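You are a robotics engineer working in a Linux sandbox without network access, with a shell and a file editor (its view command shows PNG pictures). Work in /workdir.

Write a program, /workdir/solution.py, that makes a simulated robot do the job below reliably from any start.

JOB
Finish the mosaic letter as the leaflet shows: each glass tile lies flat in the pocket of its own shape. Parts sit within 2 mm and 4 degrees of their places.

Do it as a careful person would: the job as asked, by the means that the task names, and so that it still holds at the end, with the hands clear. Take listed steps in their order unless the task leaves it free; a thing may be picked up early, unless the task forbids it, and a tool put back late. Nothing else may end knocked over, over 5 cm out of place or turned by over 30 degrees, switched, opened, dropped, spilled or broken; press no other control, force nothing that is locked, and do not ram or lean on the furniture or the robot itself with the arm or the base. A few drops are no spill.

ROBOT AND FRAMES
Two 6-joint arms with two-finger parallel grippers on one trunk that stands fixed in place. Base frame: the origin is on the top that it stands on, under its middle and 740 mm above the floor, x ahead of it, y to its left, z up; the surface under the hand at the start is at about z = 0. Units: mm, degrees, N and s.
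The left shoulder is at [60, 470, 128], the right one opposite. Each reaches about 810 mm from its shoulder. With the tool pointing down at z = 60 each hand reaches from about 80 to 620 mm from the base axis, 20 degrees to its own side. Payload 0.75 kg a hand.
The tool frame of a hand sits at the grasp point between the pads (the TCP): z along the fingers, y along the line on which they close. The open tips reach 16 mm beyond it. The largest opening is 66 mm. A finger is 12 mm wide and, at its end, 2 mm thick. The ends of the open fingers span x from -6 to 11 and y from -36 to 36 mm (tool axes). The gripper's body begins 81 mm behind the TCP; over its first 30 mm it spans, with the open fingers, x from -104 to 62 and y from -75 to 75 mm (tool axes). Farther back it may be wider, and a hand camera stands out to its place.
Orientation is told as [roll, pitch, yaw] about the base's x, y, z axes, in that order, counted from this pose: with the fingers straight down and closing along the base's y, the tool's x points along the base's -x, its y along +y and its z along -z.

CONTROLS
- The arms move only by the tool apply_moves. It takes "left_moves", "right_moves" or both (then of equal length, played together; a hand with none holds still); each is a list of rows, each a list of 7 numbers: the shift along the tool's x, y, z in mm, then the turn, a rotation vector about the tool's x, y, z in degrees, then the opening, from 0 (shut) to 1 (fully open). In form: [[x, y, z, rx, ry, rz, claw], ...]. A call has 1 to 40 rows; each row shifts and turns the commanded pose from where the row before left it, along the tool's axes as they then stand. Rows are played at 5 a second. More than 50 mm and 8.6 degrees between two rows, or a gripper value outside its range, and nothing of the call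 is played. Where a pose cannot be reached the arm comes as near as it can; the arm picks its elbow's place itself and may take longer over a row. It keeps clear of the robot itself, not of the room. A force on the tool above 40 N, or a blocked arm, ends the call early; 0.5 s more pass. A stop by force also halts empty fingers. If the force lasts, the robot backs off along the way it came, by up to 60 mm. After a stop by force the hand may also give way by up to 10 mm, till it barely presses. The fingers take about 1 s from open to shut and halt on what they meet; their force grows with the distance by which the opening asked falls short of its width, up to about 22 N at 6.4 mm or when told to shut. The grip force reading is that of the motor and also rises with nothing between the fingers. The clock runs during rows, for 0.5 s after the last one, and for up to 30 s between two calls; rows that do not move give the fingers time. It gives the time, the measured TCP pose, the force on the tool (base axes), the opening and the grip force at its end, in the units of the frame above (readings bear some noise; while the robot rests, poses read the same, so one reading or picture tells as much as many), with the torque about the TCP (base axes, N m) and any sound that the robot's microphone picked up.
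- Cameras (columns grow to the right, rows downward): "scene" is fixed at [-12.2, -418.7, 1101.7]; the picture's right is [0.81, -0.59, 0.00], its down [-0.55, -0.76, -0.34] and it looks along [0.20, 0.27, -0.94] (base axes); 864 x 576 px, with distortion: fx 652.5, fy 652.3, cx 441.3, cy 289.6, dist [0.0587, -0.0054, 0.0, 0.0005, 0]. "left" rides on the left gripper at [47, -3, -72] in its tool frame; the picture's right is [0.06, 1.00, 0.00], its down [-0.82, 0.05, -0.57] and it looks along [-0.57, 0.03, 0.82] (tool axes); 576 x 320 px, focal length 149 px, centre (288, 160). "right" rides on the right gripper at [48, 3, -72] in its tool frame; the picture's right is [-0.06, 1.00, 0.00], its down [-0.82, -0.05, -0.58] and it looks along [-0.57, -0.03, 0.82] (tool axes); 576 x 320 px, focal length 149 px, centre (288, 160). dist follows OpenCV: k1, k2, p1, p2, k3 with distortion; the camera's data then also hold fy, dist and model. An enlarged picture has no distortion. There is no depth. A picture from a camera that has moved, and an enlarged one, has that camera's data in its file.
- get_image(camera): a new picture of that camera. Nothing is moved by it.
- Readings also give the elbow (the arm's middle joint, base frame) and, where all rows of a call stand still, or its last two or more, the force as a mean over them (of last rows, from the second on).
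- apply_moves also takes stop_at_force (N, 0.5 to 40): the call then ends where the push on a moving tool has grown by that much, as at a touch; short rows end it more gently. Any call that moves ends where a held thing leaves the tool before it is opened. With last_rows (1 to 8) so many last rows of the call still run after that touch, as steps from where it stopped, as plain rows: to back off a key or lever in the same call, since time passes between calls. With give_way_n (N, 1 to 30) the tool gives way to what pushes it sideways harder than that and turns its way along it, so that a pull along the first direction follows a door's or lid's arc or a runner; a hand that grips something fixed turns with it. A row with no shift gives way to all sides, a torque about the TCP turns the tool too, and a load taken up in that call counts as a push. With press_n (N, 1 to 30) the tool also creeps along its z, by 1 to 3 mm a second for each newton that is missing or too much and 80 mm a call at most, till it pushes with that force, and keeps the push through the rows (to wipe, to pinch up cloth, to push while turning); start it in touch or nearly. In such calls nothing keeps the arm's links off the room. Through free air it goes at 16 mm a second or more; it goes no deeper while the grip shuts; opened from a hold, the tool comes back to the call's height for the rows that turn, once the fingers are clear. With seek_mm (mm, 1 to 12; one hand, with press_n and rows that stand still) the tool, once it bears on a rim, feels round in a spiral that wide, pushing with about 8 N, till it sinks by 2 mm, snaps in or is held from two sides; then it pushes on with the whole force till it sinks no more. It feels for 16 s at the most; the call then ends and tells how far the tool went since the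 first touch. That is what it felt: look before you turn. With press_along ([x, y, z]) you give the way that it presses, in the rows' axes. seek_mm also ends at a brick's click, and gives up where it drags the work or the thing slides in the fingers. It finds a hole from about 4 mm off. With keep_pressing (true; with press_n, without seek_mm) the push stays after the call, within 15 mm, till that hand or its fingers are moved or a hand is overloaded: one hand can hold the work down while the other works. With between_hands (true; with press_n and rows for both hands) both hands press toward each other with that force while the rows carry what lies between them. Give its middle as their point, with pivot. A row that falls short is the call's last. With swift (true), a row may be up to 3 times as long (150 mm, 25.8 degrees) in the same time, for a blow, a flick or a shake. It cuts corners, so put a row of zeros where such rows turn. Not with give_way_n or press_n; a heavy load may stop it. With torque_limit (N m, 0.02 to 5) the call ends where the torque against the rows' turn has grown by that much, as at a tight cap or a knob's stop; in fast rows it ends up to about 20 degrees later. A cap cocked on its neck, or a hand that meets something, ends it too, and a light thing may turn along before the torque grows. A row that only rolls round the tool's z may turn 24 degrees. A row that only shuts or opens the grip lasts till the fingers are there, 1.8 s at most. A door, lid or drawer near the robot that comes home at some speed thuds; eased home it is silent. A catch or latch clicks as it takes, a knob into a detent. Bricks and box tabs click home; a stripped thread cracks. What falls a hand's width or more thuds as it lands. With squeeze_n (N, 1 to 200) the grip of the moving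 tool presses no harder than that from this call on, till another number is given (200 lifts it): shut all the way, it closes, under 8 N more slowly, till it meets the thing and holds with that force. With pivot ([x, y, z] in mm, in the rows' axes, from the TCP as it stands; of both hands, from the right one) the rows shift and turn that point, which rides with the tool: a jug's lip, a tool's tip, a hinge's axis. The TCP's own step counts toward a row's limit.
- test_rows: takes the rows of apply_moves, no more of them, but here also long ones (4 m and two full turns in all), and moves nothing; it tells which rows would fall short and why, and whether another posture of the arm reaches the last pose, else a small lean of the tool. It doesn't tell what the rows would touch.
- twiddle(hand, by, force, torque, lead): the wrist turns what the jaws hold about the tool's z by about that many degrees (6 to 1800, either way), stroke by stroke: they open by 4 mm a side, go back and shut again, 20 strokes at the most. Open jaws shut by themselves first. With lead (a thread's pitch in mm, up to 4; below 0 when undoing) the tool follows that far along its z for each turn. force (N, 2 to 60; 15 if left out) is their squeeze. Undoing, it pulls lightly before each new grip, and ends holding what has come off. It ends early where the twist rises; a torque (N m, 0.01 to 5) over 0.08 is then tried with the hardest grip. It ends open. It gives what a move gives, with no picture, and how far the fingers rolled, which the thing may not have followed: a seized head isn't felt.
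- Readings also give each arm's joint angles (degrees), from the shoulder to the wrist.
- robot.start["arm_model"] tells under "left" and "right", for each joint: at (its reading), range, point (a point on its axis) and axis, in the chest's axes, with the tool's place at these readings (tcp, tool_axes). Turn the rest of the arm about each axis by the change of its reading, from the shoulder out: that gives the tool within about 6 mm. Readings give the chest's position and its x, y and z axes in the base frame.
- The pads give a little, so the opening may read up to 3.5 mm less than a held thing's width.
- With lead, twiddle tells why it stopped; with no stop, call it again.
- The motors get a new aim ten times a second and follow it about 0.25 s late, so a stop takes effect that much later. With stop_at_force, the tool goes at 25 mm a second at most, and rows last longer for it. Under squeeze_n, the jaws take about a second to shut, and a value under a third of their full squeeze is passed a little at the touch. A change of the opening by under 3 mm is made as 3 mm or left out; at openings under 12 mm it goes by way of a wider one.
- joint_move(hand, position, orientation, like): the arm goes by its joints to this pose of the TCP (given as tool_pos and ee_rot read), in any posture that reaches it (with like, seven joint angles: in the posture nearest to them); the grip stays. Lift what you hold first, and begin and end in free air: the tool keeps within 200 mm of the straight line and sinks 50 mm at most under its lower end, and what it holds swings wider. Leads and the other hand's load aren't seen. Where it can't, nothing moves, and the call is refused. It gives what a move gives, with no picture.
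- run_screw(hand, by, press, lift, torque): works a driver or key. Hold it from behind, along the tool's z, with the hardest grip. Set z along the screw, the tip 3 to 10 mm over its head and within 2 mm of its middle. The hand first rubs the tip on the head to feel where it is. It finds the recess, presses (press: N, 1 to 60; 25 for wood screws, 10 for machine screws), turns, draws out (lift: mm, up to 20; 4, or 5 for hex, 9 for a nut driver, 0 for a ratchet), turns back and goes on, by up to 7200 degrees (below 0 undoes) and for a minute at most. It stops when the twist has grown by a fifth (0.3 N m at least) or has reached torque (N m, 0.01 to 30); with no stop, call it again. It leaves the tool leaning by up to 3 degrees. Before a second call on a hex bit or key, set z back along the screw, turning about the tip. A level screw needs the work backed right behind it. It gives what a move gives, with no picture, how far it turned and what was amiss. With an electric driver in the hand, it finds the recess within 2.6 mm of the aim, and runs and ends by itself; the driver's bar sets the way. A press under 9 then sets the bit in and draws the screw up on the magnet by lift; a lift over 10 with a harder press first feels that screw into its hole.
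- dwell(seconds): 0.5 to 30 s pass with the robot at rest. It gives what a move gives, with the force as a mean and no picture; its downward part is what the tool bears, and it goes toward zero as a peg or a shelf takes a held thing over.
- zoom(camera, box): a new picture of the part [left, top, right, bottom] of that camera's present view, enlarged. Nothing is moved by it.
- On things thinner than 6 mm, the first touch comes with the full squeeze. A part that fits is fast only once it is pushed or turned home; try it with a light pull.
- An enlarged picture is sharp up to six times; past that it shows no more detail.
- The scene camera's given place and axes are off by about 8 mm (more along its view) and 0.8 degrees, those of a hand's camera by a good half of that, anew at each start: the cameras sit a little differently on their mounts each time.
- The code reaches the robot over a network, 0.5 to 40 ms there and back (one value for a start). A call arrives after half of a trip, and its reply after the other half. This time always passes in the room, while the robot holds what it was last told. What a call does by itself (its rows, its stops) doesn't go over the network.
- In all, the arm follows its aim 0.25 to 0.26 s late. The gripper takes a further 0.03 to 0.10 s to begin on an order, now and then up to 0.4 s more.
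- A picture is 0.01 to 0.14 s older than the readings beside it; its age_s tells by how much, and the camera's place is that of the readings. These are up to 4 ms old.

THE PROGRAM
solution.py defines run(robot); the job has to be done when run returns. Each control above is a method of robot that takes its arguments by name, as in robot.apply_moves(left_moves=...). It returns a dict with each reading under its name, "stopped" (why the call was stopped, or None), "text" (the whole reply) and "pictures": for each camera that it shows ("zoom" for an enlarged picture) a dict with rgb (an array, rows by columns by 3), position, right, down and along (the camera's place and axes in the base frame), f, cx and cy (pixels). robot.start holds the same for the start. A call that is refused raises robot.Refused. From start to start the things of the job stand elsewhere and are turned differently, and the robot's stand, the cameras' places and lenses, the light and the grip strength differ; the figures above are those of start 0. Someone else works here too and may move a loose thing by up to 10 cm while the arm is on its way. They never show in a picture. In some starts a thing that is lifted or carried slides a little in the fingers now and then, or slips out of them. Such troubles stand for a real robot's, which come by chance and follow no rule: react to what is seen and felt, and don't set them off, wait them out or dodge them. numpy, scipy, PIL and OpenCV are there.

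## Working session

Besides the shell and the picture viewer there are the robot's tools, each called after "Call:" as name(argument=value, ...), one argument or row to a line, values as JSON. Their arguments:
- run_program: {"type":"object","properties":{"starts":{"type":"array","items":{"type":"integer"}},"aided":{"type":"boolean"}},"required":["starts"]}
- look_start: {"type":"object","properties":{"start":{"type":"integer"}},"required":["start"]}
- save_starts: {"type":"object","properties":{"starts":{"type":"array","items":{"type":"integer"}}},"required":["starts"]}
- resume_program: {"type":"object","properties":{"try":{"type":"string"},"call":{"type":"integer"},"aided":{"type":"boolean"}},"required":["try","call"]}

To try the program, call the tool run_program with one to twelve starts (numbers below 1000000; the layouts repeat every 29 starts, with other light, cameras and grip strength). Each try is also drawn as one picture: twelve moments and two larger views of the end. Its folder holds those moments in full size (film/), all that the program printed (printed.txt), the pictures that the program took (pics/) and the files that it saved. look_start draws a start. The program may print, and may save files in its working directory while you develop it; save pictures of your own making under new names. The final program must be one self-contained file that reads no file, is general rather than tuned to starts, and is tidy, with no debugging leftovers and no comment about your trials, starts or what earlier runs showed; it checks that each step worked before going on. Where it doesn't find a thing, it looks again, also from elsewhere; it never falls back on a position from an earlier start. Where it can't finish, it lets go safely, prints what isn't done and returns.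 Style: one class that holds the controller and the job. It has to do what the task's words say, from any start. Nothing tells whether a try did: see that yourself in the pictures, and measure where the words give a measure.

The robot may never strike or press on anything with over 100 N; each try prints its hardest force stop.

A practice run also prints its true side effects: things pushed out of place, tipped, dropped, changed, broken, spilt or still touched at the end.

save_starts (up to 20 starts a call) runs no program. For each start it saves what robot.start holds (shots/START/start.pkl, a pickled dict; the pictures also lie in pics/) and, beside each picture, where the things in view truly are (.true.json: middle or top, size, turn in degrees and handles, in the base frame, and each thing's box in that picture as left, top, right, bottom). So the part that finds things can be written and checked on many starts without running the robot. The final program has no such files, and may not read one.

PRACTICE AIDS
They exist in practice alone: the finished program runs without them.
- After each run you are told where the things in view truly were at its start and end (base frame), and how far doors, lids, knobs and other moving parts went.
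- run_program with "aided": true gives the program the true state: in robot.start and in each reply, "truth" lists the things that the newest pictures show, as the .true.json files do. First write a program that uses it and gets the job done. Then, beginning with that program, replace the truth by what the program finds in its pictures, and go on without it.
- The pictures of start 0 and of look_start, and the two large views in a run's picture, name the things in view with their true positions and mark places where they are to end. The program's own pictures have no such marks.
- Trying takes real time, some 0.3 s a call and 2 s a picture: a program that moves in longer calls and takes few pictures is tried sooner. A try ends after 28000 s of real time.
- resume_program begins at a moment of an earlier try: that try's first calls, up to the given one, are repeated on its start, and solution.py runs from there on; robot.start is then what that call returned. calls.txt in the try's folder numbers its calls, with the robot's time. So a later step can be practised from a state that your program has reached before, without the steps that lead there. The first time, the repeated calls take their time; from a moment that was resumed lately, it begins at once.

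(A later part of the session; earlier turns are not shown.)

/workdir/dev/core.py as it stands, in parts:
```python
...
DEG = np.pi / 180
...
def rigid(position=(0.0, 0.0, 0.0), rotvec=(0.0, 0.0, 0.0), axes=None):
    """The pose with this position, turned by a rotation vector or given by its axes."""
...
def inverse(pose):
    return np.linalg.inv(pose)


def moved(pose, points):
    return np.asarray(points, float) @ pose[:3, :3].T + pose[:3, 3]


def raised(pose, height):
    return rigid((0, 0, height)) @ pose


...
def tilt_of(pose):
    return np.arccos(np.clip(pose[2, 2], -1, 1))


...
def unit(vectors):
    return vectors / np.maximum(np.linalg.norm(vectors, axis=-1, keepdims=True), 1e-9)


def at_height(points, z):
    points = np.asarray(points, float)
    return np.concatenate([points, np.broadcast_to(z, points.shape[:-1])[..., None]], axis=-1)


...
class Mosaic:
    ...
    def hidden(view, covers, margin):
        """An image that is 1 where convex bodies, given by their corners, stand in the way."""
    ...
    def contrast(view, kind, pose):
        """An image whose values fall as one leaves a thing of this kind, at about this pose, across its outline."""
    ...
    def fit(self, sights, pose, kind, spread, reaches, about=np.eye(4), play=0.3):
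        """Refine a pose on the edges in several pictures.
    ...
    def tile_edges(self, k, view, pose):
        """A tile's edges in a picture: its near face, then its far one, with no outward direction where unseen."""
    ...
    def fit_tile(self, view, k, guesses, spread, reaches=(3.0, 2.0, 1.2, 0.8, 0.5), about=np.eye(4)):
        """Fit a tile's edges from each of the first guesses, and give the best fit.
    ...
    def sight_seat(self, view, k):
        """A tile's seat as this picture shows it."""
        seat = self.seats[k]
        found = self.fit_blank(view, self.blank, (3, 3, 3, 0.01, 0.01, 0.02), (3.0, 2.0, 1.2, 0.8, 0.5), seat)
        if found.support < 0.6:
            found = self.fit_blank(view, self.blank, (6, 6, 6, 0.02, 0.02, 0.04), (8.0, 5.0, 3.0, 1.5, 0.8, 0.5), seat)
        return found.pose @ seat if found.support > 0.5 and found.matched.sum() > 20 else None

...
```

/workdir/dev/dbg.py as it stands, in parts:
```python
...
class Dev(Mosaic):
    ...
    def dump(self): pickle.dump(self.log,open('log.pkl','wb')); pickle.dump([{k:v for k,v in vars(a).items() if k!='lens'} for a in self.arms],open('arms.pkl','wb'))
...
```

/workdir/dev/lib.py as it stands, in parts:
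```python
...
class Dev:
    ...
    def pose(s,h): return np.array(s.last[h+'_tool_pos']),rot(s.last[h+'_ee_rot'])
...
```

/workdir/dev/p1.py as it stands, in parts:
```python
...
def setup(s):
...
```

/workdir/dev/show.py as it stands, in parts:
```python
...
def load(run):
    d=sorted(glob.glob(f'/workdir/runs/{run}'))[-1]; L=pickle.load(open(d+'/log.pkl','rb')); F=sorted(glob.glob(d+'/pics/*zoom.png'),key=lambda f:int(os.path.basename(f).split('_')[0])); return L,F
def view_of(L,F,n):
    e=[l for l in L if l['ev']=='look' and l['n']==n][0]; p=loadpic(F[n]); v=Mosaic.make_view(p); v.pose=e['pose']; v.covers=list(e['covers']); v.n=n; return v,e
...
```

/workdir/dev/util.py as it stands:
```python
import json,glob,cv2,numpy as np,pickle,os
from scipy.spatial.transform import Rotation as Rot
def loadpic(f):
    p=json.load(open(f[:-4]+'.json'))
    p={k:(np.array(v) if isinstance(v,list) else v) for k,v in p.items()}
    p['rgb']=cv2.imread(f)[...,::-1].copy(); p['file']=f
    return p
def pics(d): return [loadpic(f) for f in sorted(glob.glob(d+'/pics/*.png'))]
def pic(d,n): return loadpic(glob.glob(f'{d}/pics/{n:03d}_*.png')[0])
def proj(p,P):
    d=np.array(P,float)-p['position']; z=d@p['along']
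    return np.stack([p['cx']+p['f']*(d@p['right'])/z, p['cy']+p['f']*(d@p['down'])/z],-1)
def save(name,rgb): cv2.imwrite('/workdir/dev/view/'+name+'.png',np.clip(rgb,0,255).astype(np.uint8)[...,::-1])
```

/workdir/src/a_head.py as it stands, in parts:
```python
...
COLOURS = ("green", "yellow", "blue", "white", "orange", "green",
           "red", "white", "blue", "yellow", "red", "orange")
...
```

```bash
cd /workdir/dev && cat p1.py | head -30; cat core.py; cat > v1.py <<'E'
from show import *
import p1,sys
def cases(runs):
    for run in runs:
        L,F=load(run); m=p1.setup(int(run.split('start')[1])%29)
        for c in [l for l in L if l['ev']=='verify']:
            vs=[]
            for n in c['ns']:
                v,e=view_of(L,F,n); m.blank,m.leaflet,m.loose,m.laid=e['blank'],e['leaflet'],dict(e['loose']),set(e['laid']); vs.append(v)
            yield run,m,c,vs
def measure(m,v,k):
    seat=m.sight_seat(v,k); ns=seat is None; seat=m.blank@m.seats[k] if ns else seat
    level=m.fit_tile(v,k,[seat],(1,1,0.1,0.001,0.001,0.01),(2.0,1.2,0.8,0.5))
    g=[level.pose,raised(seat,4)]+[seat@rigid((1.5*np.cos(a),1.5*np.sin(a),2),0.13*np.array([np.sin(a),-np.cos(a),0])) for a in np.arange(6)*60*DEG]
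    f=m.fit_tile(v,k,g,(2,2,2,0.08,0.08,0.05))
    a=moved(inverse(seat)@f.pose,at_height(m.shapes[k],0))-at_height(m.shapes[k],0)
    ray=unit(v.pose[:3,3]-seat[:3,3])
    return dict(ns=ns,lev=level.support,s=f.support,seen=f.seen,tilt=tilt_of(inverse(seat)@f.pose)/DEG,z0=a[:,2].min(),z1=a[:,2].max(),xy=np.abs(a[:,:2]).max(),obl=np.degrees(np.arccos(ray[2])))
if __name__=='__main__':
    out=[]
    for run,m,c,vs in cases(sys.argv[1:]):
        for i,v in enumerate(vs): out.append(dict(run=run,k=c['k'],n=v.n,ok=c['ok'],tt=c['truth']['tilt'],post=c['first'] and i==0,**measure(m,v,c['k'])))
    pickle.dump(out,open('v1_%s.pkl'%sys.argv[1],'wb'))
E
(python3 v1.py 028_start2 028_start9 & python3 v1.py 028_start13 028_start17; wait); cat > v2.py <<'E'
import pickle,glob,numpy as np
O=sum([pickle.load(open(f,'rb')) for f in glob.glob('v1_*.pkl')],[])
for ok in (True,False):
    S=[o for o in O if o['ok']==ok]; print(ok,len(S),'noseat',sum(o['ns'] for o in S))
    for key in ('lev','s','seen','tilt','z0','z1','xy','obl'): print('  ',key,np.percentile([o[key] for o in S],[0,1,5,25,50,75,95,99,100]).round(2))
for o in O:
    if (o['ok'] and (o['tilt']>3 or o['z1']>1.5 or o['s']<.8 or o['xy']>2.2)) or (not o['ok'] and (o['tilt']<4.5 or o['s']<.8)): print({k:(round(float(v),2) if isinstance(v,float) else v) for k,v in o.items()})
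E
python3 v2.py
```

```text
from util import *; from core import *
import time,sys,re
class Fake:
    def test_rows(self,**k): return {'text':'every row is in reach'}
def setup(s):
    r=Fake(); r.start=pickle.load(open(f'../shots/{s}/start.pkl','rb')); m=Mosaic(r); m.allowed=lambda *a:True
    for a in m.arms: a.aim=m.joints(a)
    T=[];
    for c in('scene','left','right'):
        for t in json.load(open(f'../shots/{s}/pics/000_{c}.true.json'))['things']:
            if not any(t['centre']==u['centre'] for u in T): T.append(t)
    B=[t for t in T if t['name'].startswith('mosaic')][0]; L=[t for t in T if t['name']=='leaflet'][0]
    m.blank=flat_pose(*B['centre'][:2],0,0); m.leaflet=flat_pose(*L['centre'][:2],0,(L['yaw']+90)*DEG)@rigid((-96.5,0,0))
    sizes=np.array([np.ptp(sh,axis=0)[::-1] for sh in m.shapes])
    for t in T:
        if t['name']=='glass tile':
            d=np.linalg.norm(sizes-t['size'][:2],axis=1)
            for k in m.loose: d[k]+=1.5
            k=int(d.argmin()); sh=m.shapes[k]
            m.loose[k]=flat_pose(*t['centre'][:2],0,(t['yaw']+90)*DEG)@rigid((*-(sh.min(0)+sh.max(0))/2,0))
    return m
if __name__=='__main__':
  for s in map(int,sys.argv[1:]):
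    m=setup(s); out=[]; t0=time.time()
    for k in range(12):
        o='%d'%k
        for it in range(3):
            if k not in m.loose: o+='?'; break
            m.turns[k]+=1; p=m.plan(k)
            if p is None: o+='!!!(%.0f,%.0f)'%tuple(m.loose[k][:2,3]); break
"""Lay the twelve glass tiles of the mosaic letter U into their pockets.

The scene camera finds the blank, the leaflet and the tiles.  Each arm is then
calibrated with its hand camera, on its own fingertips and on the blank.  Tile
by tile, in the leaflet's order, a hand takes the tile by its inner and outer
edge, measures how it sits in the fingers and steers it into its pocket by
sight.  A tile that no arm can both reach and lay is first set down on a free
spot and taken anew; one that has fallen is looked for and, if need be, turned
face up again.

Lengths are in mm, angles in radians unless named otherwise; poses are 4 x 4
matrices.  A hand's "grip" frame has the tool's axes and lies midway between
the ends of its fingers.
"""
import contextlib
import itertools
from types import SimpleNamespace

import cv2
import numpy as np
from scipy.optimize import least_squares
from scipy.spatial.transform import Rotation

DEG = np.pi / 180

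# The kit.  The blank's frame lies on the table under its middle, with x toward
# the tips of the U.  The pockets are listed in the order of the leaflet's steps.
POCKETS = (
    ((101.43, 62.97), (101.44, 105.02), (54.22, 104.99), (70.00, 62.96)),
    ((66.86, 62.94), (56.27, 90.64), (37.96, 105.00), (21.74, 104.96), (29.22, 62.86)),
    ((14.36, 62.93), (23.53, 77.62), (18.64, 104.89), (-10.55, 103.93), (-1.06, 62.75)),
    ((-7.45, 77.04), (-13.52, 103.31), (-60.01, 83.46), (-29.62, 53.44), (-15.12, 58.49)),
    ((-53.10, 27.71), (-41.31, 41.34), (-42.95, 62.44), (-62.55, 81.76), (-81.81, 61.67)),
    ((-54.75, 25.03), (-74.10, 47.90), (-88.71, 45.58), (-100.36, 16.75), (-59.54, 6.46)),
    ((-56.96, -18.84), (-58.44, -6.56), (-74.61, 7.24), (-100.77, 13.81), (-98.56, -25.76)),
    ((-65.21, -79.22), (-41.23, -44.83), (-55.96, -21.74), (-97.59, -28.56)),
    ((-1.30, -104.17), (-7.88, -76.31), (-23.65, -54.58), (-39.31, -46.22), (-63.13, -81.21)),
    ((37.38, -105.05), (28.95, -62.96), (6.57, -62.17), (-4.84, -76.07), (1.89, -104.86)),
    ((75.51, -62.93), (32.06, -62.97), (37.47, -90.09), (50.30, -104.84), (63.01, -104.90)),
    ((101.69, -104.78), (101.70, -62.94), (78.36, -62.97), (66.25, -105.05)),
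)
COLOURS = ("green", "yellow", "blue", "white", "orange", "green",
           "red", "white", "blue", "yellow", "red", "orange")
# Tiles that are their own mirror image, so that either face may be up.
REVERSIBLE = (7,)
HUES = {"red": (0.82, -0.41, -0.41), "orange": (0.72, -0.03, -0.69), "yellow": (0.49, 0.32, -0.81),
        "green": (-0.73, 0.68, 0.05), "blue": (-0.58, -0.21, 0.79)}
RIM_HEIGHT, POCKET_DEPTH, POCKET_PLAY = 31.0, 4.0, 0.7
TILE_HEIGHT, TILE_ROUNDING, GLINT_WIDTH = 13.0, 1.0, 1.4
BEND_X, BEND_INNER, BEND_OUTER, TIPS_X = 2.94, 54.92, 111.0, 108.06
JIG_BLOCKS = (((-113, 55), (-36, 122)), ((-113, -127), (-35, -60)), ((-55, -55), (29, 55)))
JIG_HEIGHT = 15.0
# The leaflet's frame lies on the middle of its front foot, with x to its back.
LEAFLET_WIDTH, LEAFLET_DEPTH, LEAFLET_TOP = 420.0, 193.0, (149.0, 265.0)
# The bench, in the blank's frame: a wall bounds it on the left, and its far corners are kept for supplies.
WALL_Y, SUPPLIES, SUPPLIES_HEIGHT = 710.0, ((240.0, 510.0), (400.0, 710.0)), 190.0

# The robot.
FINGERTIPS = (3.3, 0.0, 16.0)
FULL_OPENING = 66.0
TOOL_DOWN = np.diag([-1.0, 1.0, -1.0])
# Balls (x, y, z, radius) that cover the gripper's body, in the grip frame.
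GRIPPER_BODY = np.array(
    [(-3, y, -112, 25) for y in (-54, -27, 0, 27, 54)]
    + [(-3, y, -85, 22) for y in (-42, 42)]
    + [(-45, 0, -135, 22), (-82, 0, -135, 29), (-92, 0, -124, 20)]
    + [(45, 0, -92, 16), (-3, 0, -160, 36), (-3, 0, -216, 40)], float)
# Balls that cover the camera mast, in the base frame.
MAST = np.array([(0, 0, z, 52) for z in (5, 30)] + [(0, 0, z, 44) for z in (55, 75)]
                + [(-0.27 * (z - 90), 0, z, 21) for z in range(100, 460, 15)], float)
# Cylinders (radius, height) that cover an arm's foot.
ARM_FOOT = ((102.0, 6.0), (66.0, 72.0), (36.0, 150.0))
# The upper arm's length, and the half width and half thickness of its top.
UPPER_ARM = (300.0, 35.0, 30.0)
# How far a joint's aim must lead it before it moves, backward and forward.
FRICTION_LEAD = np.radians([[-0.12, -2.0, -0.9, -0.15, -0.1, -0.15], [0.12, 0.0, 0.0, 0.15, 0.3, 0.15]])
# How much more or less that may be learnt to be; beyond that, the hand is taken to press on something.
LEAD_PLAY = np.radians([[0.6, 1.7, 1.2, 0.8, 0.7, 1.0], [0.6, 0.8, 1.0, 0.6, 0.7, 1.2]])
JOINT_SCATTER = np.radians([0.05, 0.08, 0.1, 0.1, 0.15, 0.1])

WORK_AREA = ((-110.0, -720.0), (690.0, 720.0))
# Places for the hand cameras to search, ahead of the blank and to its left.
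SEARCH_GRID = ((-220, -30, 160), (-470, -280, -95, 95, 280, 470))
PARK = (290.0, 450.0, 200.0)
# Hand poses from which the blank is seen: short of its middle, aside, height and turn in degrees.
CALIBRATION_VIEWS = ((90, 0, 200, 0), (80, 110, 110, -70), (-10, 0, 130, 160), (80, -110, 110, 70), (220, 0, 90, 0),
                     (140, 60, 150, -30), (140, -60, 150, 30), (50, 0, 110, -100), (160, 0, 180, 0))
# Leans of a hand that looks or drags, in the arm's plane and out of it, in degrees.
LEANS = ((0, 0), (-15, 0), (15, 0), (-30, 0), (30, 0), (-45, 0), (0, 25), (0, -25), (0, 45), (0, -45), (-30, 35), (-30, -35))
# Lines of sight of a hand camera, in the grip's axes: past the fingers, and between them.
PAST_FINGERS, BETWEEN_FINGERS = np.array([-0.12, 0.0, 0.99]), np.array([-0.57, 0.0, 0.82])
GRIP_HEIGHT, HOVER = 7.2, 26.0
# How far a carried tile is expected to stray in the fingers, along and about the grip's axes.
CARRIED = (1.0, 0.3, 1.0, 0.003, 0.01, 0.02)
# How far a leaning tile may be from level, across and along the line of sight.
LEANING = (3, 3, 10, 0.5, 0.5, 0.25)
MOST_LEAN = 51 * DEG
MOST_TURNS = 30


class Trouble(Exception):
    """A step did not work out; the job goes on from a new look at things."""


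def rigid(position=(0.0, 0.0, 0.0), rotvec=(0.0, 0.0, 0.0), axes=None):
    """The pose with this position, turned by a rotation vector or given by its axes."""
    pose = np.eye(4)
    pose[:3, 3] = position
    if axes is None:
        pose[:3, :3] = cv2.Rodrigues(np.array(rotvec, float))[0]
    else:
        u, _, v = np.linalg.svd(axes)
        pose[:3, :3] = u @ v
    return pose


def twist(six):
    return rigid(six[:3], six[3:6])


def untwist(pose):
    return np.r_[pose[:3, 3], Rotation.from_matrix(pose[:3, :3]).as_rotvec()]


def inverse(pose):
    return np.linalg.inv(pose)


def moved(pose, points):
    return np.asarray(points, float) @ pose[:3, :3].T + pose[:3, 3]


def raised(pose, height):
    return rigid((0, 0, height)) @ pose


def flat_pose(x, y, z, yaw):
    return rigid((x, y, z), (0, 0, yaw))


def hand_pose(x, y, z, yaw):
    """Fingers straight down, the hand camera facing the way of yaw."""
    return flat_pose(x, y, z, yaw) @ rigid(axes=TOOL_DOWN)


def yaw_of(pose):
    return np.arctan2(pose[1, 0], pose[0, 0])


def tilt_of(pose):
    return np.arccos(np.clip(pose[2, 2], -1, 1))


def lean_of(grip):
    return np.pi - tilt_of(grip)


def offset(goal, pose):
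    """Shift and turn that bring pose to goal, in the outer frame's axes."""
    return np.r_[goal[:3, 3] - pose[:3, 3], Rotation.from_matrix(goal[:3, :3] @ pose[:3, :3].T).as_rotvec()]


def apart(pose, others):
    """Whether a tile in this pose is another one than those in the other poses."""
    return all(np.linalg.norm(middle_of(pose) - middle_of(other)) >= 22 for other in others)


def middle_of(pose):
    return moved(pose, (0, 0, TILE_HEIGHT / 2))


def face_on(view, pose):
    """Whether a picture shows a tile in this pose by one of its faces, not edge on."""
    return abs(unit(view.pose[:3, 3] - middle_of(pose)) @ pose[:3, 2]) > 0.42


TILE_MIDDLE = rigid((0, 0, TILE_HEIGHT / 2))


def row(before, after, claw):
    """The row of apply_moves that leads from one tool pose to another."""
    step = untwist(inverse(before) @ after)
    return [*step[:3].tolist(), *np.degrees(step[3:]).tolist(), claw]


def wrapped(angle):
    return (angle + np.pi) % (2 * np.pi) - np.pi


def unit(vectors):
    return vectors / np.maximum(np.linalg.norm(vectors, axis=-1, keepdims=True), 1e-9)


def at_height(points, z):
    points = np.asarray(points, float)
    return np.concatenate([points, np.broadcast_to(z, points.shape[:-1])[..., None]], axis=-1)


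def side_normals(polygon):
    along = unit(np.roll(polygon, -1, axis=0) - polygon)
    return np.c_[along[:, 1], -along[:, 0]]


def inset(polygon, by):
    normals = side_normals(polygon)
    reach = (normals * polygon).sum(axis=1) - by
    return np.array([np.linalg.solve(normals[[i - 1, i]], reach[[i - 1, i]]) for i in range(len(polygon))])


def centroid(polygon):
    moments = cv2.moments(polygon.astype(np.float32))
    return np.array([moments["m10"], moments["m01"]]) / moments["m00"]


def outline(polygon, z, step=2.0, margin=1.5):
    """Samples along a counter-clockwise polygon: rows of point, tangent and outward direction."""
    rows = []
    for a, b, normal in zip(polygon, np.roll(polygon, -1, axis=0), side_normals(polygon)):
        length = np.linalg.norm(b - a)
        spots = np.linspace(margin, length - margin, max(2, int(length / step))) if length > 3 * margin \
            else [length / 2]
        rows += [[(*(a + (b - a) * s / length), z), (*((b - a) / length), 0), (*normal, 0)] for s in spots]
    return np.array(rows)


def all_edges(polygon, step):
    """Samples along all edges of a tile: their points, and the normals of the two faces that meet at each."""
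    normals, up = at_height(side_normals(polygon), 0), np.array([0, 0, 1.0])
    rows = [(point + z * up, normal, way * up) for point, _, normal in outline(polygon, 0.0, step, 2.5)
            for z, way in ((0, -1), (TILE_HEIGHT, 1))]
    rows += [((*corner, z), normals[i - 1], normals[i]) for i, corner in enumerate(polygon)
             for z in np.linspace(2.5, TILE_HEIGHT - 2.5, max(2, int(TILE_HEIGHT / step)))]
    points, first, second = np.transpose(rows, (1, 0, 2))
    return points - 0.3 * TILE_ROUNDING * unit(first + second), first, second


def visible_edges(edges, eyes, inner):
    """Rows as from outline for each eye, of the silhouette or else of the edges that show within it.

    The outward direction is the shorter the more an edge is foreshortened, and zero where it is not seen.
    """
    points, first, second = edges
    sight = unit(eyes[..., None, :] - points)
    a, b = (np.einsum("...ij,ij->...i", sight, normals)[..., None] for normals in (first, second))
    shown = np.minimum(a, b) > 0.15 if inner else a * b < 0
    outward = (a * second - b * first) * np.where(a > b, 1, -1) * shown
    return np.stack(np.broadcast_arrays(points, unit(np.cross(first, second)), outward), axis=-2)


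def prism(polygon, low, high):
    return np.vstack([at_height(polygon, low), at_height(polygon, high)])


def prism_distance(points, polygon, height):
    """About how far points lie outside a convex prism that stands on z = 0."""
    normals = side_normals(polygon)
    aside = (points[..., :2] @ normals.T - (normals * polygon).sum(axis=1)).max(axis=-1)
    return corner_distance(aside, points[..., 2] - height)


def corner_distance(a, b):
    return np.where((a > 0) & (b > 0), np.hypot(a, b), np.maximum(a, b))


def rectangle(low, high):
    return np.array([low, (high[0], low[1]), high, (low[0], high[1])], float)


def letter_shape():
    """The outline of the U, counter-clockwise."""
    turn = np.linspace(90 * DEG, 270 * DEG, 46)
    arc = np.c_[np.cos(turn), np.sin(turn)]
    return np.vstack([[(TIPS_X, BEND_OUTER)], arc * BEND_OUTER + (BEND_X, 0),
                      [(TIPS_X, -BEND_OUTER), (TIPS_X, -BEND_INNER)],
                      arc[::-1] * BEND_INNER + (BEND_X, 0), [(TIPS_X, BEND_INNER)]])


def finger_corners(opening, side, depths):
    """Corners of a finger's cross sections at these distances from its end, in the grip frame."""
    return np.array([(x, side * (opening / 2 + y), -d) for d in depths
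                     for x in (5.0 + 0.197 * d, -5.0 - 0.355 * d)
                     for y in (-0.09 + 0.1 * d, 1.59 + 0.454 * d)])


def finger_edges(opening):
    """The outline of both fingers' ends as the hand camera sees it; rows as from outline."""
    rows = []
    for side in (1, -1):
        ends, backs = finger_corners(opening, side, (0, 22)).reshape(2, 4, 3)
        for a, b, outward in ((ends[1], backs[1], (0, side, 0)), (ends[0], ends[2], (0, -side, 0)),
                              (ends[2], backs[2], (0, -side, 0))):
            rows += [(a + share * (b - a), unit(b - a), outward) for share in np.linspace(0.1, 0.9, 12)]
    return np.array(rows)


def disc(radius):
    return cv2.getStructuringElement(cv2.MORPH_ELLIPSE, (1 + 2 * round(radius),) * 2)


def project(view, points):
    """Pixel positions of points given in the camera's frame."""
    return points[..., :2] / np.maximum(points[..., 2:], 1e-3) * view.f + view.centre


def pixels(view, points):
    return project(view, moved(inverse(view.pose), points))


def sample(image, where):
    """The image at these pixel positions; NaN outside it."""
    grid = np.clip(where - 0.5, -1e4, 1e4).reshape(where.shape[0], -1, 2).astype(np.float32)
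    values = cv2.remap(image, grid, None, cv2.INTER_LINEAR, borderMode=cv2.BORDER_CONSTANT,
                       borderValue=(np.nan,) * 3)
    return values.reshape(where.shape[:-1] + image.shape[2:])


class Mosaic:
    """The controller and the job."""

    def __init__(self, robot):
        self.robot = robot
< truncated lines 352-1629 >
... 0, 1), ray)))
        if found.support < 0.8 or found.support < level.support - 0.05:
            return level.support > 0.45 and self.colour_match(view, k, seat) > 0.3
        astray = moved(inverse(seat) @ found.pose, at_height(self.shapes[k], 0)) - at_height(self.shapes[k], 0)
        return -POCKET_DEPTH < astray[:, 2].max() < POCKET_DEPTH / 2 and np.abs(astray[:, :2]).max() < 3.5

    def verify(self, k, arm=None):
        """Make sure that a laid tile is seated, first by this arm from where it is, then from other sides."""
        if arm and self.seen_seated(arm, k):
            return
        for arm, grip in itertools.islice(self.viewpoints(moved(self.blank, self.seats[k][:3, 3]), 145 * PAST_FINGERS), 2):
            self.travel(arm, grip)
            if self.seen_seated(arm, k):
                return
        self.laid.remove(k)
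        self.last_known[k] = self.blank @ self.seats[k]
        raise Trouble(f"tile {k + 1} does not lie flat in its pocket")

    def drag(self, k):
        """Draw a tile that cannot be gripped toward more room, with the shut fingers on its top."""
        arm, press, shift = self.plan_drag(k)
        expected, arm.gap = self.loose[k], FULL_OPENING
        self.travel(arm, raised(press, HOVER))
        if self.locate(arm, k):
            press = rigid(middle_of(self.loose[k]) - middle_of(expected)) @ press
            self.set_gap(arm, 0)
            self.steer(arm, raised(press, 10), (1.5, 4.0, 2.0 * DEG, 4.0 * DEG), 3)
            for goal in (press, rigid(shift) @ press):
                self.shift(arm, raised(goal, -min(1.5 + self.turns[k] / 2, 5)))
            self.rise(arm, HOVER)
            self.last_known[k] = rigid(shift) @ self.loose.pop(k)
            self.search_round(self.last_known[k][:3, 3], k)

    def handle(self, k):
        """Take a tile one stage further."""
        plan = self.plan(k)
        if plan is None:
            self.drag(k)
            return
        arm, grasp, spot = plan
        arm.gap = min(grasp.width + 16, FULL_OPENING)
        self.travel(arm, raised(self.loose[k] @ grasp.pose, HOVER))
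        if not self.locate(arm, k):
            return
        self.pick(arm, k, grasp)
        if spot is None:
            self.lay(arm)
            self.verify(k, arm)
        else:
            self.set_down(arm, spot)

    # ----------------------------------------------------------------- the job

    def free_hand(self, arm):
        """After a trouble: draw a hand up and, if it still holds a tile, leave that on a free spot."""
        if arm.load and self.opening(arm) < arm.load.grasp.width - 12:
            arm.load = None
        elif not arm.load and arm.gap == 0:
            self.release(arm)
        self.rise(arm, 30)
        with contextlib.suppress(self.robot.Refused):
            self.jump(arm, self.joints(arm) + arm.lead.mean(axis=0))
        if arm.load:
            spot = self.relay(arm.load.tile, self.grip_pose(arm) @ arm.load.pose, arm, arm.load.grasp)
            if spot is None:
                raise Trouble(f"there is no free spot for tile {arm.load.tile + 1}")
            self.set_down(arm, spot)

    def recover(self, k):
        """After a trouble with a tile: empty the hand at work and look anew where the tile may be."""
        for arm in [arm for arm in self.arms if not arm.parked]:
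            if arm.load:
                self.last_known[k] = self.grip_pose(arm)
            self.free_hand(arm)
        if k in self.loose:
            self.last_known[k] = self.loose.pop(k)
        if k in self.last_known:
            self.search_round(self.last_known[k][:3, 3], k)

    def lookouts(self):
        """The cameras to try in turn: the scene camera, then each hand's from over the middle of the table."""
        yield None
        for arm in self.arms:
            side, parked = np.sign(arm.points[1, 1]), arm.aim
            self.jump(arm, self.solve(arm, hand_pose(170, 260 * side, 260, -45 * DEG * side)))
            try:
                yield arm
            finally:
                self.jump(arm, parked)
        yield None

    def prepare(self):
        """Move the arms out of the view, find the blank and the leaflet, and calibrate both arms."""
        for arm in self.arms:
            self.jump(arm, self.solve(arm, self.park_pose(arm, 0)))
            arm.parked = True
        for thing, find in (("blank", self.find_blank), ("leaflet", self.find_leaflet)):
            with contextlib.closing(self.lookouts()) as cameras:
                if not any(map(find, cameras)):
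                    raise Trouble(f"the {thing} is not found")
        for arm in self.arms:
            for yaw in (60, -60, 120, -120):
                if self.calibrate_mount(arm):
                    break
                self.travel(arm, self.park_pose(arm, yaw * DEG))
            if not self.calibrate(arm) and not self.calibrate(arm):
                raise Trouble(f"the {arm.name} hand's camera does not find the blank")

    def work(self):
        """Lay the tiles in their order, then look each one over again; after a trouble, recover and go on."""
        unchecked, shaken = list(range(len(POCKETS))), False
        while unchecked:
            k = (self.unlaid() + unchecked)[0]
            self.turns[k] += 1
            if self.turns[k] > MOST_TURNS:
                raise Trouble(f"tile {k + 1} could not be laid")
            try:
                if shaken:
                    self.recover(k)
                    shaken = False
                if k in self.laid:
                    self.verify(k)
                    unchecked.remove(k)
                    continue
                if k not in self.loose:
                    self.find_tiles(*((self.unlaid(), None) if self.turns[k] == 1 else ([k], k)))
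                if k in self.loose:
                    self.handle(k)
            except (Trouble, self.robot.Refused) as trouble:
                print(f"{trouble}; looking again")
                shaken = True

    def run(self):
        """Do the job, leave the hands empty and clear, and tell what is not done."""
        try:
            self.prepare()
            self.work()
        except (Trouble, self.robot.Refused) as trouble:
            print(f"Giving up: {trouble}.")
        for arm in self.arms if self.leaflet is not None else ():
            with contextlib.suppress(Trouble, self.robot.Refused):
                if self.unlaid() and not arm.parked:
                    self.free_hand(arm)
                self.park(arm)
        left_over = ", ".join(f"{k + 1} ({COLOURS[k]})" for k in self.unlaid())
        print(f"Not done: these tiles are not in their pockets: {left_over}." if left_over
              else "All twelve tiles lie flat in their pockets.")
True 288 noseat 0
   lev [0.53 0.56 0.65 0.82 0.95 1.   1.   1.   1.  ]
   s [0.77 0.84 0.91 0.98 1.   1.   1.   1.   1.  ]
   seen [1. 1. 1. 1. 1. 1. 1. 1. 1.]
   tilt [0.01 0.05 0.13 0.35 0.66 1.11 2.51 3.91 8.05]
   z0 [-4.68 -3.05 -2.21 -1.   -0.55  0.03  0.94  1.52  4.07]
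   z1 [-1.84 -1.77 -1.11 -0.35  0.05  0.55  1.58  2.99 10.46]
   xy [0.14 0.18 0.39 0.61 0.8  1.08 1.6  2.13 2.58]
   obl [ 5.21 10.58 19.1  31.48 32.01 32.42 33.05 33.41 35.62]
False 111 noseat 0
   lev [0.14 0.16 0.22 0.36 0.43 0.52 0.68 0.78 0.82]
   s [0.54 0.66 0.76 0.95 0.99 1.   1.   1.   1.  ]
   seen [1. 1. 1. 1. 1. 1. 1. 1. 1.]
   tilt [ 1.13  2.29  4.59  6.21  7.15  8.44 11.06 13.39 15.74]
   z0 [-4.11 -3.89 -2.64 -1.07 -0.37  0.24  1.71  2.72  5.38]
   z1 [ 1.82  1.92  2.98  4.23  4.68  5.48  6.67 10.34 10.61]
   xy [0.91 1.19 1.81 2.6  3.17 3.7  4.61 5.02 5.52]
   obl [ 7.61 10.23 16.44 25.21 31.95 32.36 32.85 33.31 33.94]
{'run': '028_start2', 'k': 1, 'n': 70, 'ok': False, 'tt': 0, 'post': True, 'ns': False, 'lev': 0.43, 's': 0.87, 'seen': 1.0, 'tilt': 1.13, 'z0': 2.76, 'z1': 3.49, 'xy': 2.16, 'obl': 25.6}
{'run': '028_start2', 'k': 1, 'n': 71, 'ok': False, 'tt': 0, 'post': False, 'ns': False, 'lev': 0.29, 's': 0.54, 'seen': 1.0, 'tilt': 15.74, 'z0': -1.42, 'z1': 10.61, 'xy': 2.96, 'obl': 32.56}
{'run': '028_start2', 'k': 1, 'n': 72, 'ok': False, 'tt': 0, 'post': False, 'ns': False, 'lev': 0.45, 's': 0.98, 'seen': 1.0, 'tilt': 2.12, 'z0': 1.75, 'z1': 3.63, 'xy': 3.17, 'obl': 32.38}
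{'run': '028_start2', 'k': 2, 'n': 102, 'ok': np.True_, 'tt': 0, 'post': False, 'ns': False, 'lev': 0.8, 's': 1.0, 'seen': 1.0, 'tilt': 0.57, 'z0': 1.13, 'z1': 1.54, 'xy': 1.49, 'obl': 31.9}
{'run': '028_start2', 'k': 3, 'n': 109, 'ok': False, 'tt': 6, 'post': False, 'ns': False, 'lev': 0.49, 's': 0.97, 'seen': 1.0, 'tilt': 4.17, 'z0': -0.06, 'z1': 3.48, 'xy': 2.31, 'obl': 31.8}
{'run': '028_start2', 'k': 3, 'n': 121, 'ok': np.True_, 'tt': 0, 'post': False, 'ns': False, 'lev': 0.82, 's': 0.77, 'seen': 1.0, 'tilt': 3.75, 'z0': 1.62, 'z1': 4.45, 'xy': 1.76, 'obl': 31.61}
{'run': '028_start2', 'k': 6, 'n': 170, 'ok': False, 'tt': 8, 'post': True, 'ns': False, 'lev': 0.33, 's': 0.78, 'seen': 1.0, 'tilt': 4.6, 'z0': -0.19, 'z1': 3.65, 'xy': 2.24, 'obl': 24.99}
{'run': '028_start2', 'k': 10, 'n': 282, 'ok': np.True_, 'tt': 0, 'post': False, 'ns': False, 'lev': 0.82, 's': 0.92, 'seen': 1.0, 'tilt': 1.08, 'z0': 0.86, 'z1': 1.71, 'xy': 0.92, 'obl': 32.38}
{'run': '028_start2', 'k': 11, 'n': 311, 'ok': np.True_, 'tt': 0, 'post': True, 'ns': False, 'lev': 0.96, 's': 0.97, 'seen': 1.0, 'tilt': 3.88, 'z0': -1.75, 'z1': 1.31, 'xy': 0.77, 'obl': 9.87}
{'run': '028_start2', 'k': 0, 'n': 314, 'ok': np.True_, 'tt': 0, 'post': False, 'ns': False, 'lev': 0.95, 's': 0.97, 'seen': 1.0, 'tilt': 0.61, 'z0': 1.1, 'z1': 1.58, 'xy': 0.46, 'obl': 31.16}
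{'run': '028_start2', 'k': 3, 'n': 323, 'ok': np.True_, 'tt': 0, 'post': False, 'ns': False, 'lev': 0.83, 's': 0.93, 'seen': 1.0, 'tilt': 4.1, 'z0': 0.05, 'z1': 3.7, 'xy': 1.05, 'obl': 31.57}
{'run': '028_start9', 'k': 0, 'n': 55, 'ok': np.True_, 'tt': 0, 'post': True, 'ns': False, 'lev': 0.91, 's': 0.95, 'seen': 1.0, 'tilt': 3.16, 'z0': -3.03, 'z1': 0.33, 'xy': 0.49, 'obl': 22.59}
{'run': '028_start9', 'k': 1, 'n': 63, 'ok': False, 'tt': 9, 'post': False, 'ns': False, 'lev': 0.23, 's': 0.76, 'seen': 1.0, 'tilt': 12.26, 'z0': -2.1, 'z1': 5.15, 'xy': 2.87, 'obl': 31.96}
{'run': '028_start9', 'k': 1, 'n': 84, 'ok': np.True_, 'tt': 0, 'post': False, 'ns': False, 'lev': 0.72, 's': 0.99, 'seen': 1.0, 'tilt': 0.36, 'z0': 1.5, 'z1': 1.76, 'xy': 1.47, 'obl': 31.7}
{'run': '028_start9', 'k': 2, 'n': 103, 'ok': np.True_, 'tt': 0, 'post': False, 'ns': False, 'lev': 0.79, 's': 1.0, 'seen': 1.0, 'tilt': 0.45, 'z0': 1.35, 'z1': 1.69, 'xy': 1.56, 'obl': 32.72}
{'run': '028_start9', 'k': 6, 'n': 168, 'ok': np.True_, 'tt': 0, 'post': False, 'ns': False, 'lev': 0.83, 's': 0.89, 'seen': 1.0, 'tilt': 2.39, 'z0': 0.13, 'z1': 1.73, 'xy': 0.53, 'obl': 31.85}
{'run': '028_start9', 'k': 8, 'n': 182, 'ok': False, 'tt': 7, 'post': False, 'ns': False, 'lev': 0.23, 's': 0.73, 'seen': 1.0, 'tilt': 8.34, 'z0': -4.11, 'z1': 1.9, 'xy': 1.76, 'obl': 32.57}
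{'run': '028_start9', 'k': 9, 'n': 205, 'ok': np.True_, 'tt': 0, 'post': False, 'ns': False, 'lev': 0.88, 's': 1.0, 'seen': 1.0, 'tilt': 3.59, 'z0': -4.68, 'z1': -1.6, 'xy': 2.37, 'obl': 31.54}
{'run': '028_start9', 'k': 0, 'n': 252, 'ok': np.True_, 'tt': 0, 'post': False, 'ns': False, 'lev': 0.71, 's': 0.95, 'seen': 1.0, 'tilt': 2.27, 'z0': 0.48, 'z1': 2.1, 'xy': 1.84, 'obl': 31.86}
{'run': '028_start9', 'k': 1, 'n': 253, 'ok': np.True_, 'tt': 0, 'post': False, 'ns': False, 'lev': 0.71, 's': 1.0, 'seen': 1.0, 'tilt': 0.95, 'z0': 1.43, 'z1': 2.04, 'xy': 1.65, 'obl': 30.91}
{'run': '028_start9', 'k': 2, 'n': 256, 'ok': np.True_, 'tt': 0, 'post': False, 'ns': False, 'lev': 0.87, 's': 1.0, 'seen': 1.0, 'tilt': 0.63, 'z0': 1.25, 'z1': 1.75, 'xy': 1.47, 'obl': 31.02}
{'run': '028_start9', 'k': 4, 'n': 263, 'ok': np.True_, 'tt': 0, 'post': False, 'ns': False, 'lev': 0.59, 's': 0.87, 'seen': 1.0, 'tilt': 1.01, 'z0': 2.21, 'z1': 2.89, 'xy': 2.13, 'obl': 33.26}
{'run': '028_start9', 'k': 8, 'n': 276, 'ok': np.True_, 'tt': 0, 'post': False, 'ns': False, 'lev': 0.79, 's': 0.99, 'seen': 1.0, 'tilt': 1.35, 'z0': 0.01, 'z1': 1.58, 'xy': 1.39, 'obl': 32.16}
{'run': '028_start9', 'k': 9, 'n': 277, 'ok': np.True_, 'tt': 0, 'post': False, 'ns': False, 'lev': 0.82, 's': 0.92, 'seen': 1.0, 'tilt': 4.22, 'z0': -3.31, 'z1': 0.42, 'xy': 1.45, 'obl': 31.87}
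{'run': '028_start9', 'k': 10, 'n': 282, 'ok': np.True_, 'tt': 0, 'post': False, 'ns': False, 'lev': 0.76, 's': 0.8, 'seen': 1.0, 'tilt': 8.05, 'z0': 4.07, 'z1': 10.46, 'xy': 2.58, 'obl': 31.78}
{'run': '028_start13', 'k': 3, 'n': 117, 'ok': np.True_, 'tt': 0, 'post': False, 'ns': False, 'lev': 0.96, 's': 0.81, 'seen': 1.0, 'tilt': 2.04, 'z0': 0.06, 'z1': 1.58, 'xy': 1.96, 'obl': 31.52}
{'run': '028_start13', 'k': 6, 'n': 170, 'ok': np.True_, 'tt': 0, 'post': False, 'ns': False, 'lev': 0.83, 's': 0.96, 'seen': 1.0, 'tilt': 3.2, 'z0': -3.05, 'z1': -0.81, 'xy': 1.74, 'obl': 32.27}
{'run': '028_start13', 'k': 8, 'n': 183, 'ok': False, 'tt': 5, 'post': False, 'ns': False, 'lev': 0.56, 's': 1.0, 'seen': 1.0, 'tilt': 3.98, 'z0': -1.14, 'z1': 3.17, 'xy': 3.35, 'obl': 31.89}
{'run': '028_start13', 'k': 8, 'n': 184, 'ok': False, 'tt': 5, 'post': False, 'ns': False, 'lev': 0.7, 's': 1.0, 'seen': 1.0, 'tilt': 3.81, 'z0': -0.81, 'z1': 3.55, 'xy': 3.18, 'obl': 32.24}
{'run': '028_start13', 'k': 0, 'n': 231, 'ok': np.True_, 'tt': 0, 'post': False, 'ns': False, 'lev': 0.93, 's': 0.95, 'seen': 1.0, 'tilt': 3.11, 'z0': -2.22, 'z1': 0.62, 'xy': 1.08, 'obl': 32.84}
{'run': '028_start17', 'k': 0, 'n': 73, 'ok': False, 'tt': 7, 'post': True, 'ns': False, 'lev': 0.29, 's': 0.75, 'seen': 1.0, 'tilt': 7.96, 'z0': -2.58, 'z1': 3.42, 'xy': 4.49, 'obl': 25.98}
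{'run': '028_start17', 'k': 0, 'n': 74, 'ok': False, 'tt': 7, 'post': False, 'ns': False, 'lev': 0.33, 's': 0.66, 'seen': 1.0, 'tilt': 7.23, 'z0': -2.24, 'z1': 3.61, 'xy': 0.91, 'obl': 31.92}
{'run': '028_start17', 'k': 3, 'n': 110, 'ok': np.True_, 'tt': 0, 'post': False, 'ns': False, 'lev': 0.99, 's': 0.9, 'seen': 1.0, 'tilt': 3.06, 'z0': -0.87, 'z1': 1.82, 'xy': 1.01, 'obl': 32.04}
{'run': '028_start17', 'k': 4, 'n': 119, 'ok': False, 'tt': 10, 'post': True, 'ns': False, 'lev': 0.36, 's': 0.67, 'seen': 1.0, 'tilt': 8.97, 'z0': -0.31, 'z1': 4.22, 'xy': 3.62, 'obl': 26.16}
{'run': '028_start17', 'k': 7, 'n': 166, 'ok': np.True_, 'tt': 0, 'post': True, 'ns': False, 'lev': 0.75, 's': 0.98, 'seen': 1.0, 'tilt': 2.6, 'z0': -0.93, 'z1': 1.53, 'xy': 0.75, 'obl': 19.71}
{'run': '028_start17', 'k': 10, 'n': 201, 'ok': False, 'tt': 7, 'post': False, 'ns': False, 'lev': 0.22, 's': 0.76, 'seen': 1.0, 'tilt': 7.42, 'z0': 0.22, 'z1': 5.87, 'xy': 3.43, 'obl': 32.83}
{'run': '028_start17', 'k': 3, 'n': 245, 'ok': np.True_, 'tt': 0, 'post': False, 'ns': False, 'lev': 0.61, 's': 0.98, 'seen': 1.0, 'tilt': 1.57, 'z0': 1.4, 'z1': 2.5, 'xy': 2.13, 'obl': 31.74}
{'run': '028_start17', 'k': 5, 'n': 250, 'ok': np.True_, 'tt': 0, 'post': False, 'ns': False, 'lev': 0.81, 's': 0.86, 'seen': 1.0, 'tilt': 2.93, 'z0': 0.45, 'z1': 2.82, 'xy': 1.85, 'obl': 30.97}
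```

```bash
cd /workdir/dev && cat > v3.py <<'E'
from v1 import *
def joint(m,vs,k):
    seat=m.blank@m.seats[k]
    sights=[(v,m.contrast(v,COLOURS[k],seat),m.hidden(v,v.covers,1.0),lambda pose,v=v:m.tile_edges(k,v,pose)) for v in vs]
    def one(g,spread,re=(3.0,2.0,1.2,0.8,0.5)):
        f=m.fit(sights,g,COLOURS[k],spread,re,play=.5)
        a,b=(x.reshape(len(vs),2,-1).any(axis=1) for x in (f.matched,f.in_view)); f.support=a.sum()/max(b.sum(),1); return f
    level=one(seat,(1,1,0.1,0.001,0.001,0.01),(2.0,1.2,0.8,0.5))
    g=[level.pose,raised(seat,4)]+[seat@rigid((1.5*np.cos(a),1.5*np.sin(a),2),0.13*np.array([np.sin(a),-np.cos(a),0])) for a in np.arange(6)*60*DEG]
    f=max((one(x,(2,2,2,.08,.08,.05)) for x in g),key=lambda f:f.support-.1*tilt_of(f.pose))
    a=moved(inverse(seat)@f.pose,at_height(m.shapes[k],0))-at_height(m.shapes[k],0)
    return dict(lev=level.support,s=f.support,tilt=tilt_of(inverse(seat)@f.pose)/DEG,z0=a[:,2].min(),z1=a[:,2].max(),xy=np.abs(a[:,:2]).max())
if __name__=='__main__':
    out=[]
    for run,m,c,vs in cases(sys.argv[1:]):
        k=c['k']
        for v in vs: v.pose=m.blank@m.seats[k]@inverse(m.sight_seat(v,k))@v.pose
        for idx in ((0,1),(1,2),(0,1,2)): out.append(dict(run=run,k=k,n=vs[0].n,idx=idx,ok=bool(c['ok']),tt=c['truth']['tilt'],**joint(m,[vs[i] for i in idx],k)))
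    pickle.dump(out,open('v3_%s.pkl'%sys.argv[1],'wb'))
E
(python3 v3.py 028_start2 028_start9 & python3 v3.py 028_start13 028_start17; wait); cat > v4.py <<'E'
import pickle,glob,numpy as np
O=sum([pickle.load(open(f,'rb')) for f in glob.glob('v3_*.pkl')],[])
for n in (2,3):
  for ok in (True,False):
    S=[o for o in O if o['ok']==ok and len(o['idx'])==n]; print(n,ok,len(S))
    for key in ('lev','s','tilt','z1','xy'): print('  ',key,np.percentile([o[key] for o in S],[0,2,10,50,90,98,100]).round(2))
E
python3 v4.py
```

```text
2 True 192
   lev [0.67 0.73 0.85 0.99 1.   1.   1.  ]
   s [0.81 0.85 0.91 0.99 1.   1.   1.  ]
   tilt [0.04 0.06 0.19 0.61 1.35 2.42 3.62]
   z1 [-0.73 -0.64 -0.34  0.05  0.54  1.17  2.33]
   xy [0.17 0.31 0.44 0.77 1.07 1.41 1.78]
2 False 74
   lev [0.2  0.23 0.31 0.44 0.61 0.65 0.7 ]
   s [0.52 0.61 0.85 0.97 1.   1.   1.  ]
   tilt [ 0.6   4.57  5.96  7.22  9.22 11.77 13.22]
   z1 [ 1.99  3.89  4.33  4.76  5.69  6.82 10.13]
   xy [0.52 2.14 2.31 3.24 4.58 4.98 5.19]
3 True 96
   lev [0.76 0.78 0.85 0.99 1.   1.   1.  ]
   s [0.83 0.84 0.91 0.99 1.   1.   1.  ]
   tilt [0.02 0.04 0.16 0.53 1.05 1.8  2.71]
   z1 [-0.74 -0.56 -0.31  0.    0.27  0.47  1.05]
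   xy [0.31 0.36 0.44 0.72 1.01 1.24 1.54]
3 False 37
   lev [0.27 0.29 0.32 0.47 0.56 0.6  0.61]
   s [0.75 0.78 0.86 0.94 1.   1.   1.  ]
   tilt [ 0.37  3.35  6.06  7.39  8.79  9.84 10.03]
   z1 [3.82 4.06 4.36 4.76 5.47 6.86 8.12]
   xy [2.15 2.27 2.5  3.32 4.65 4.92 5.01]
```

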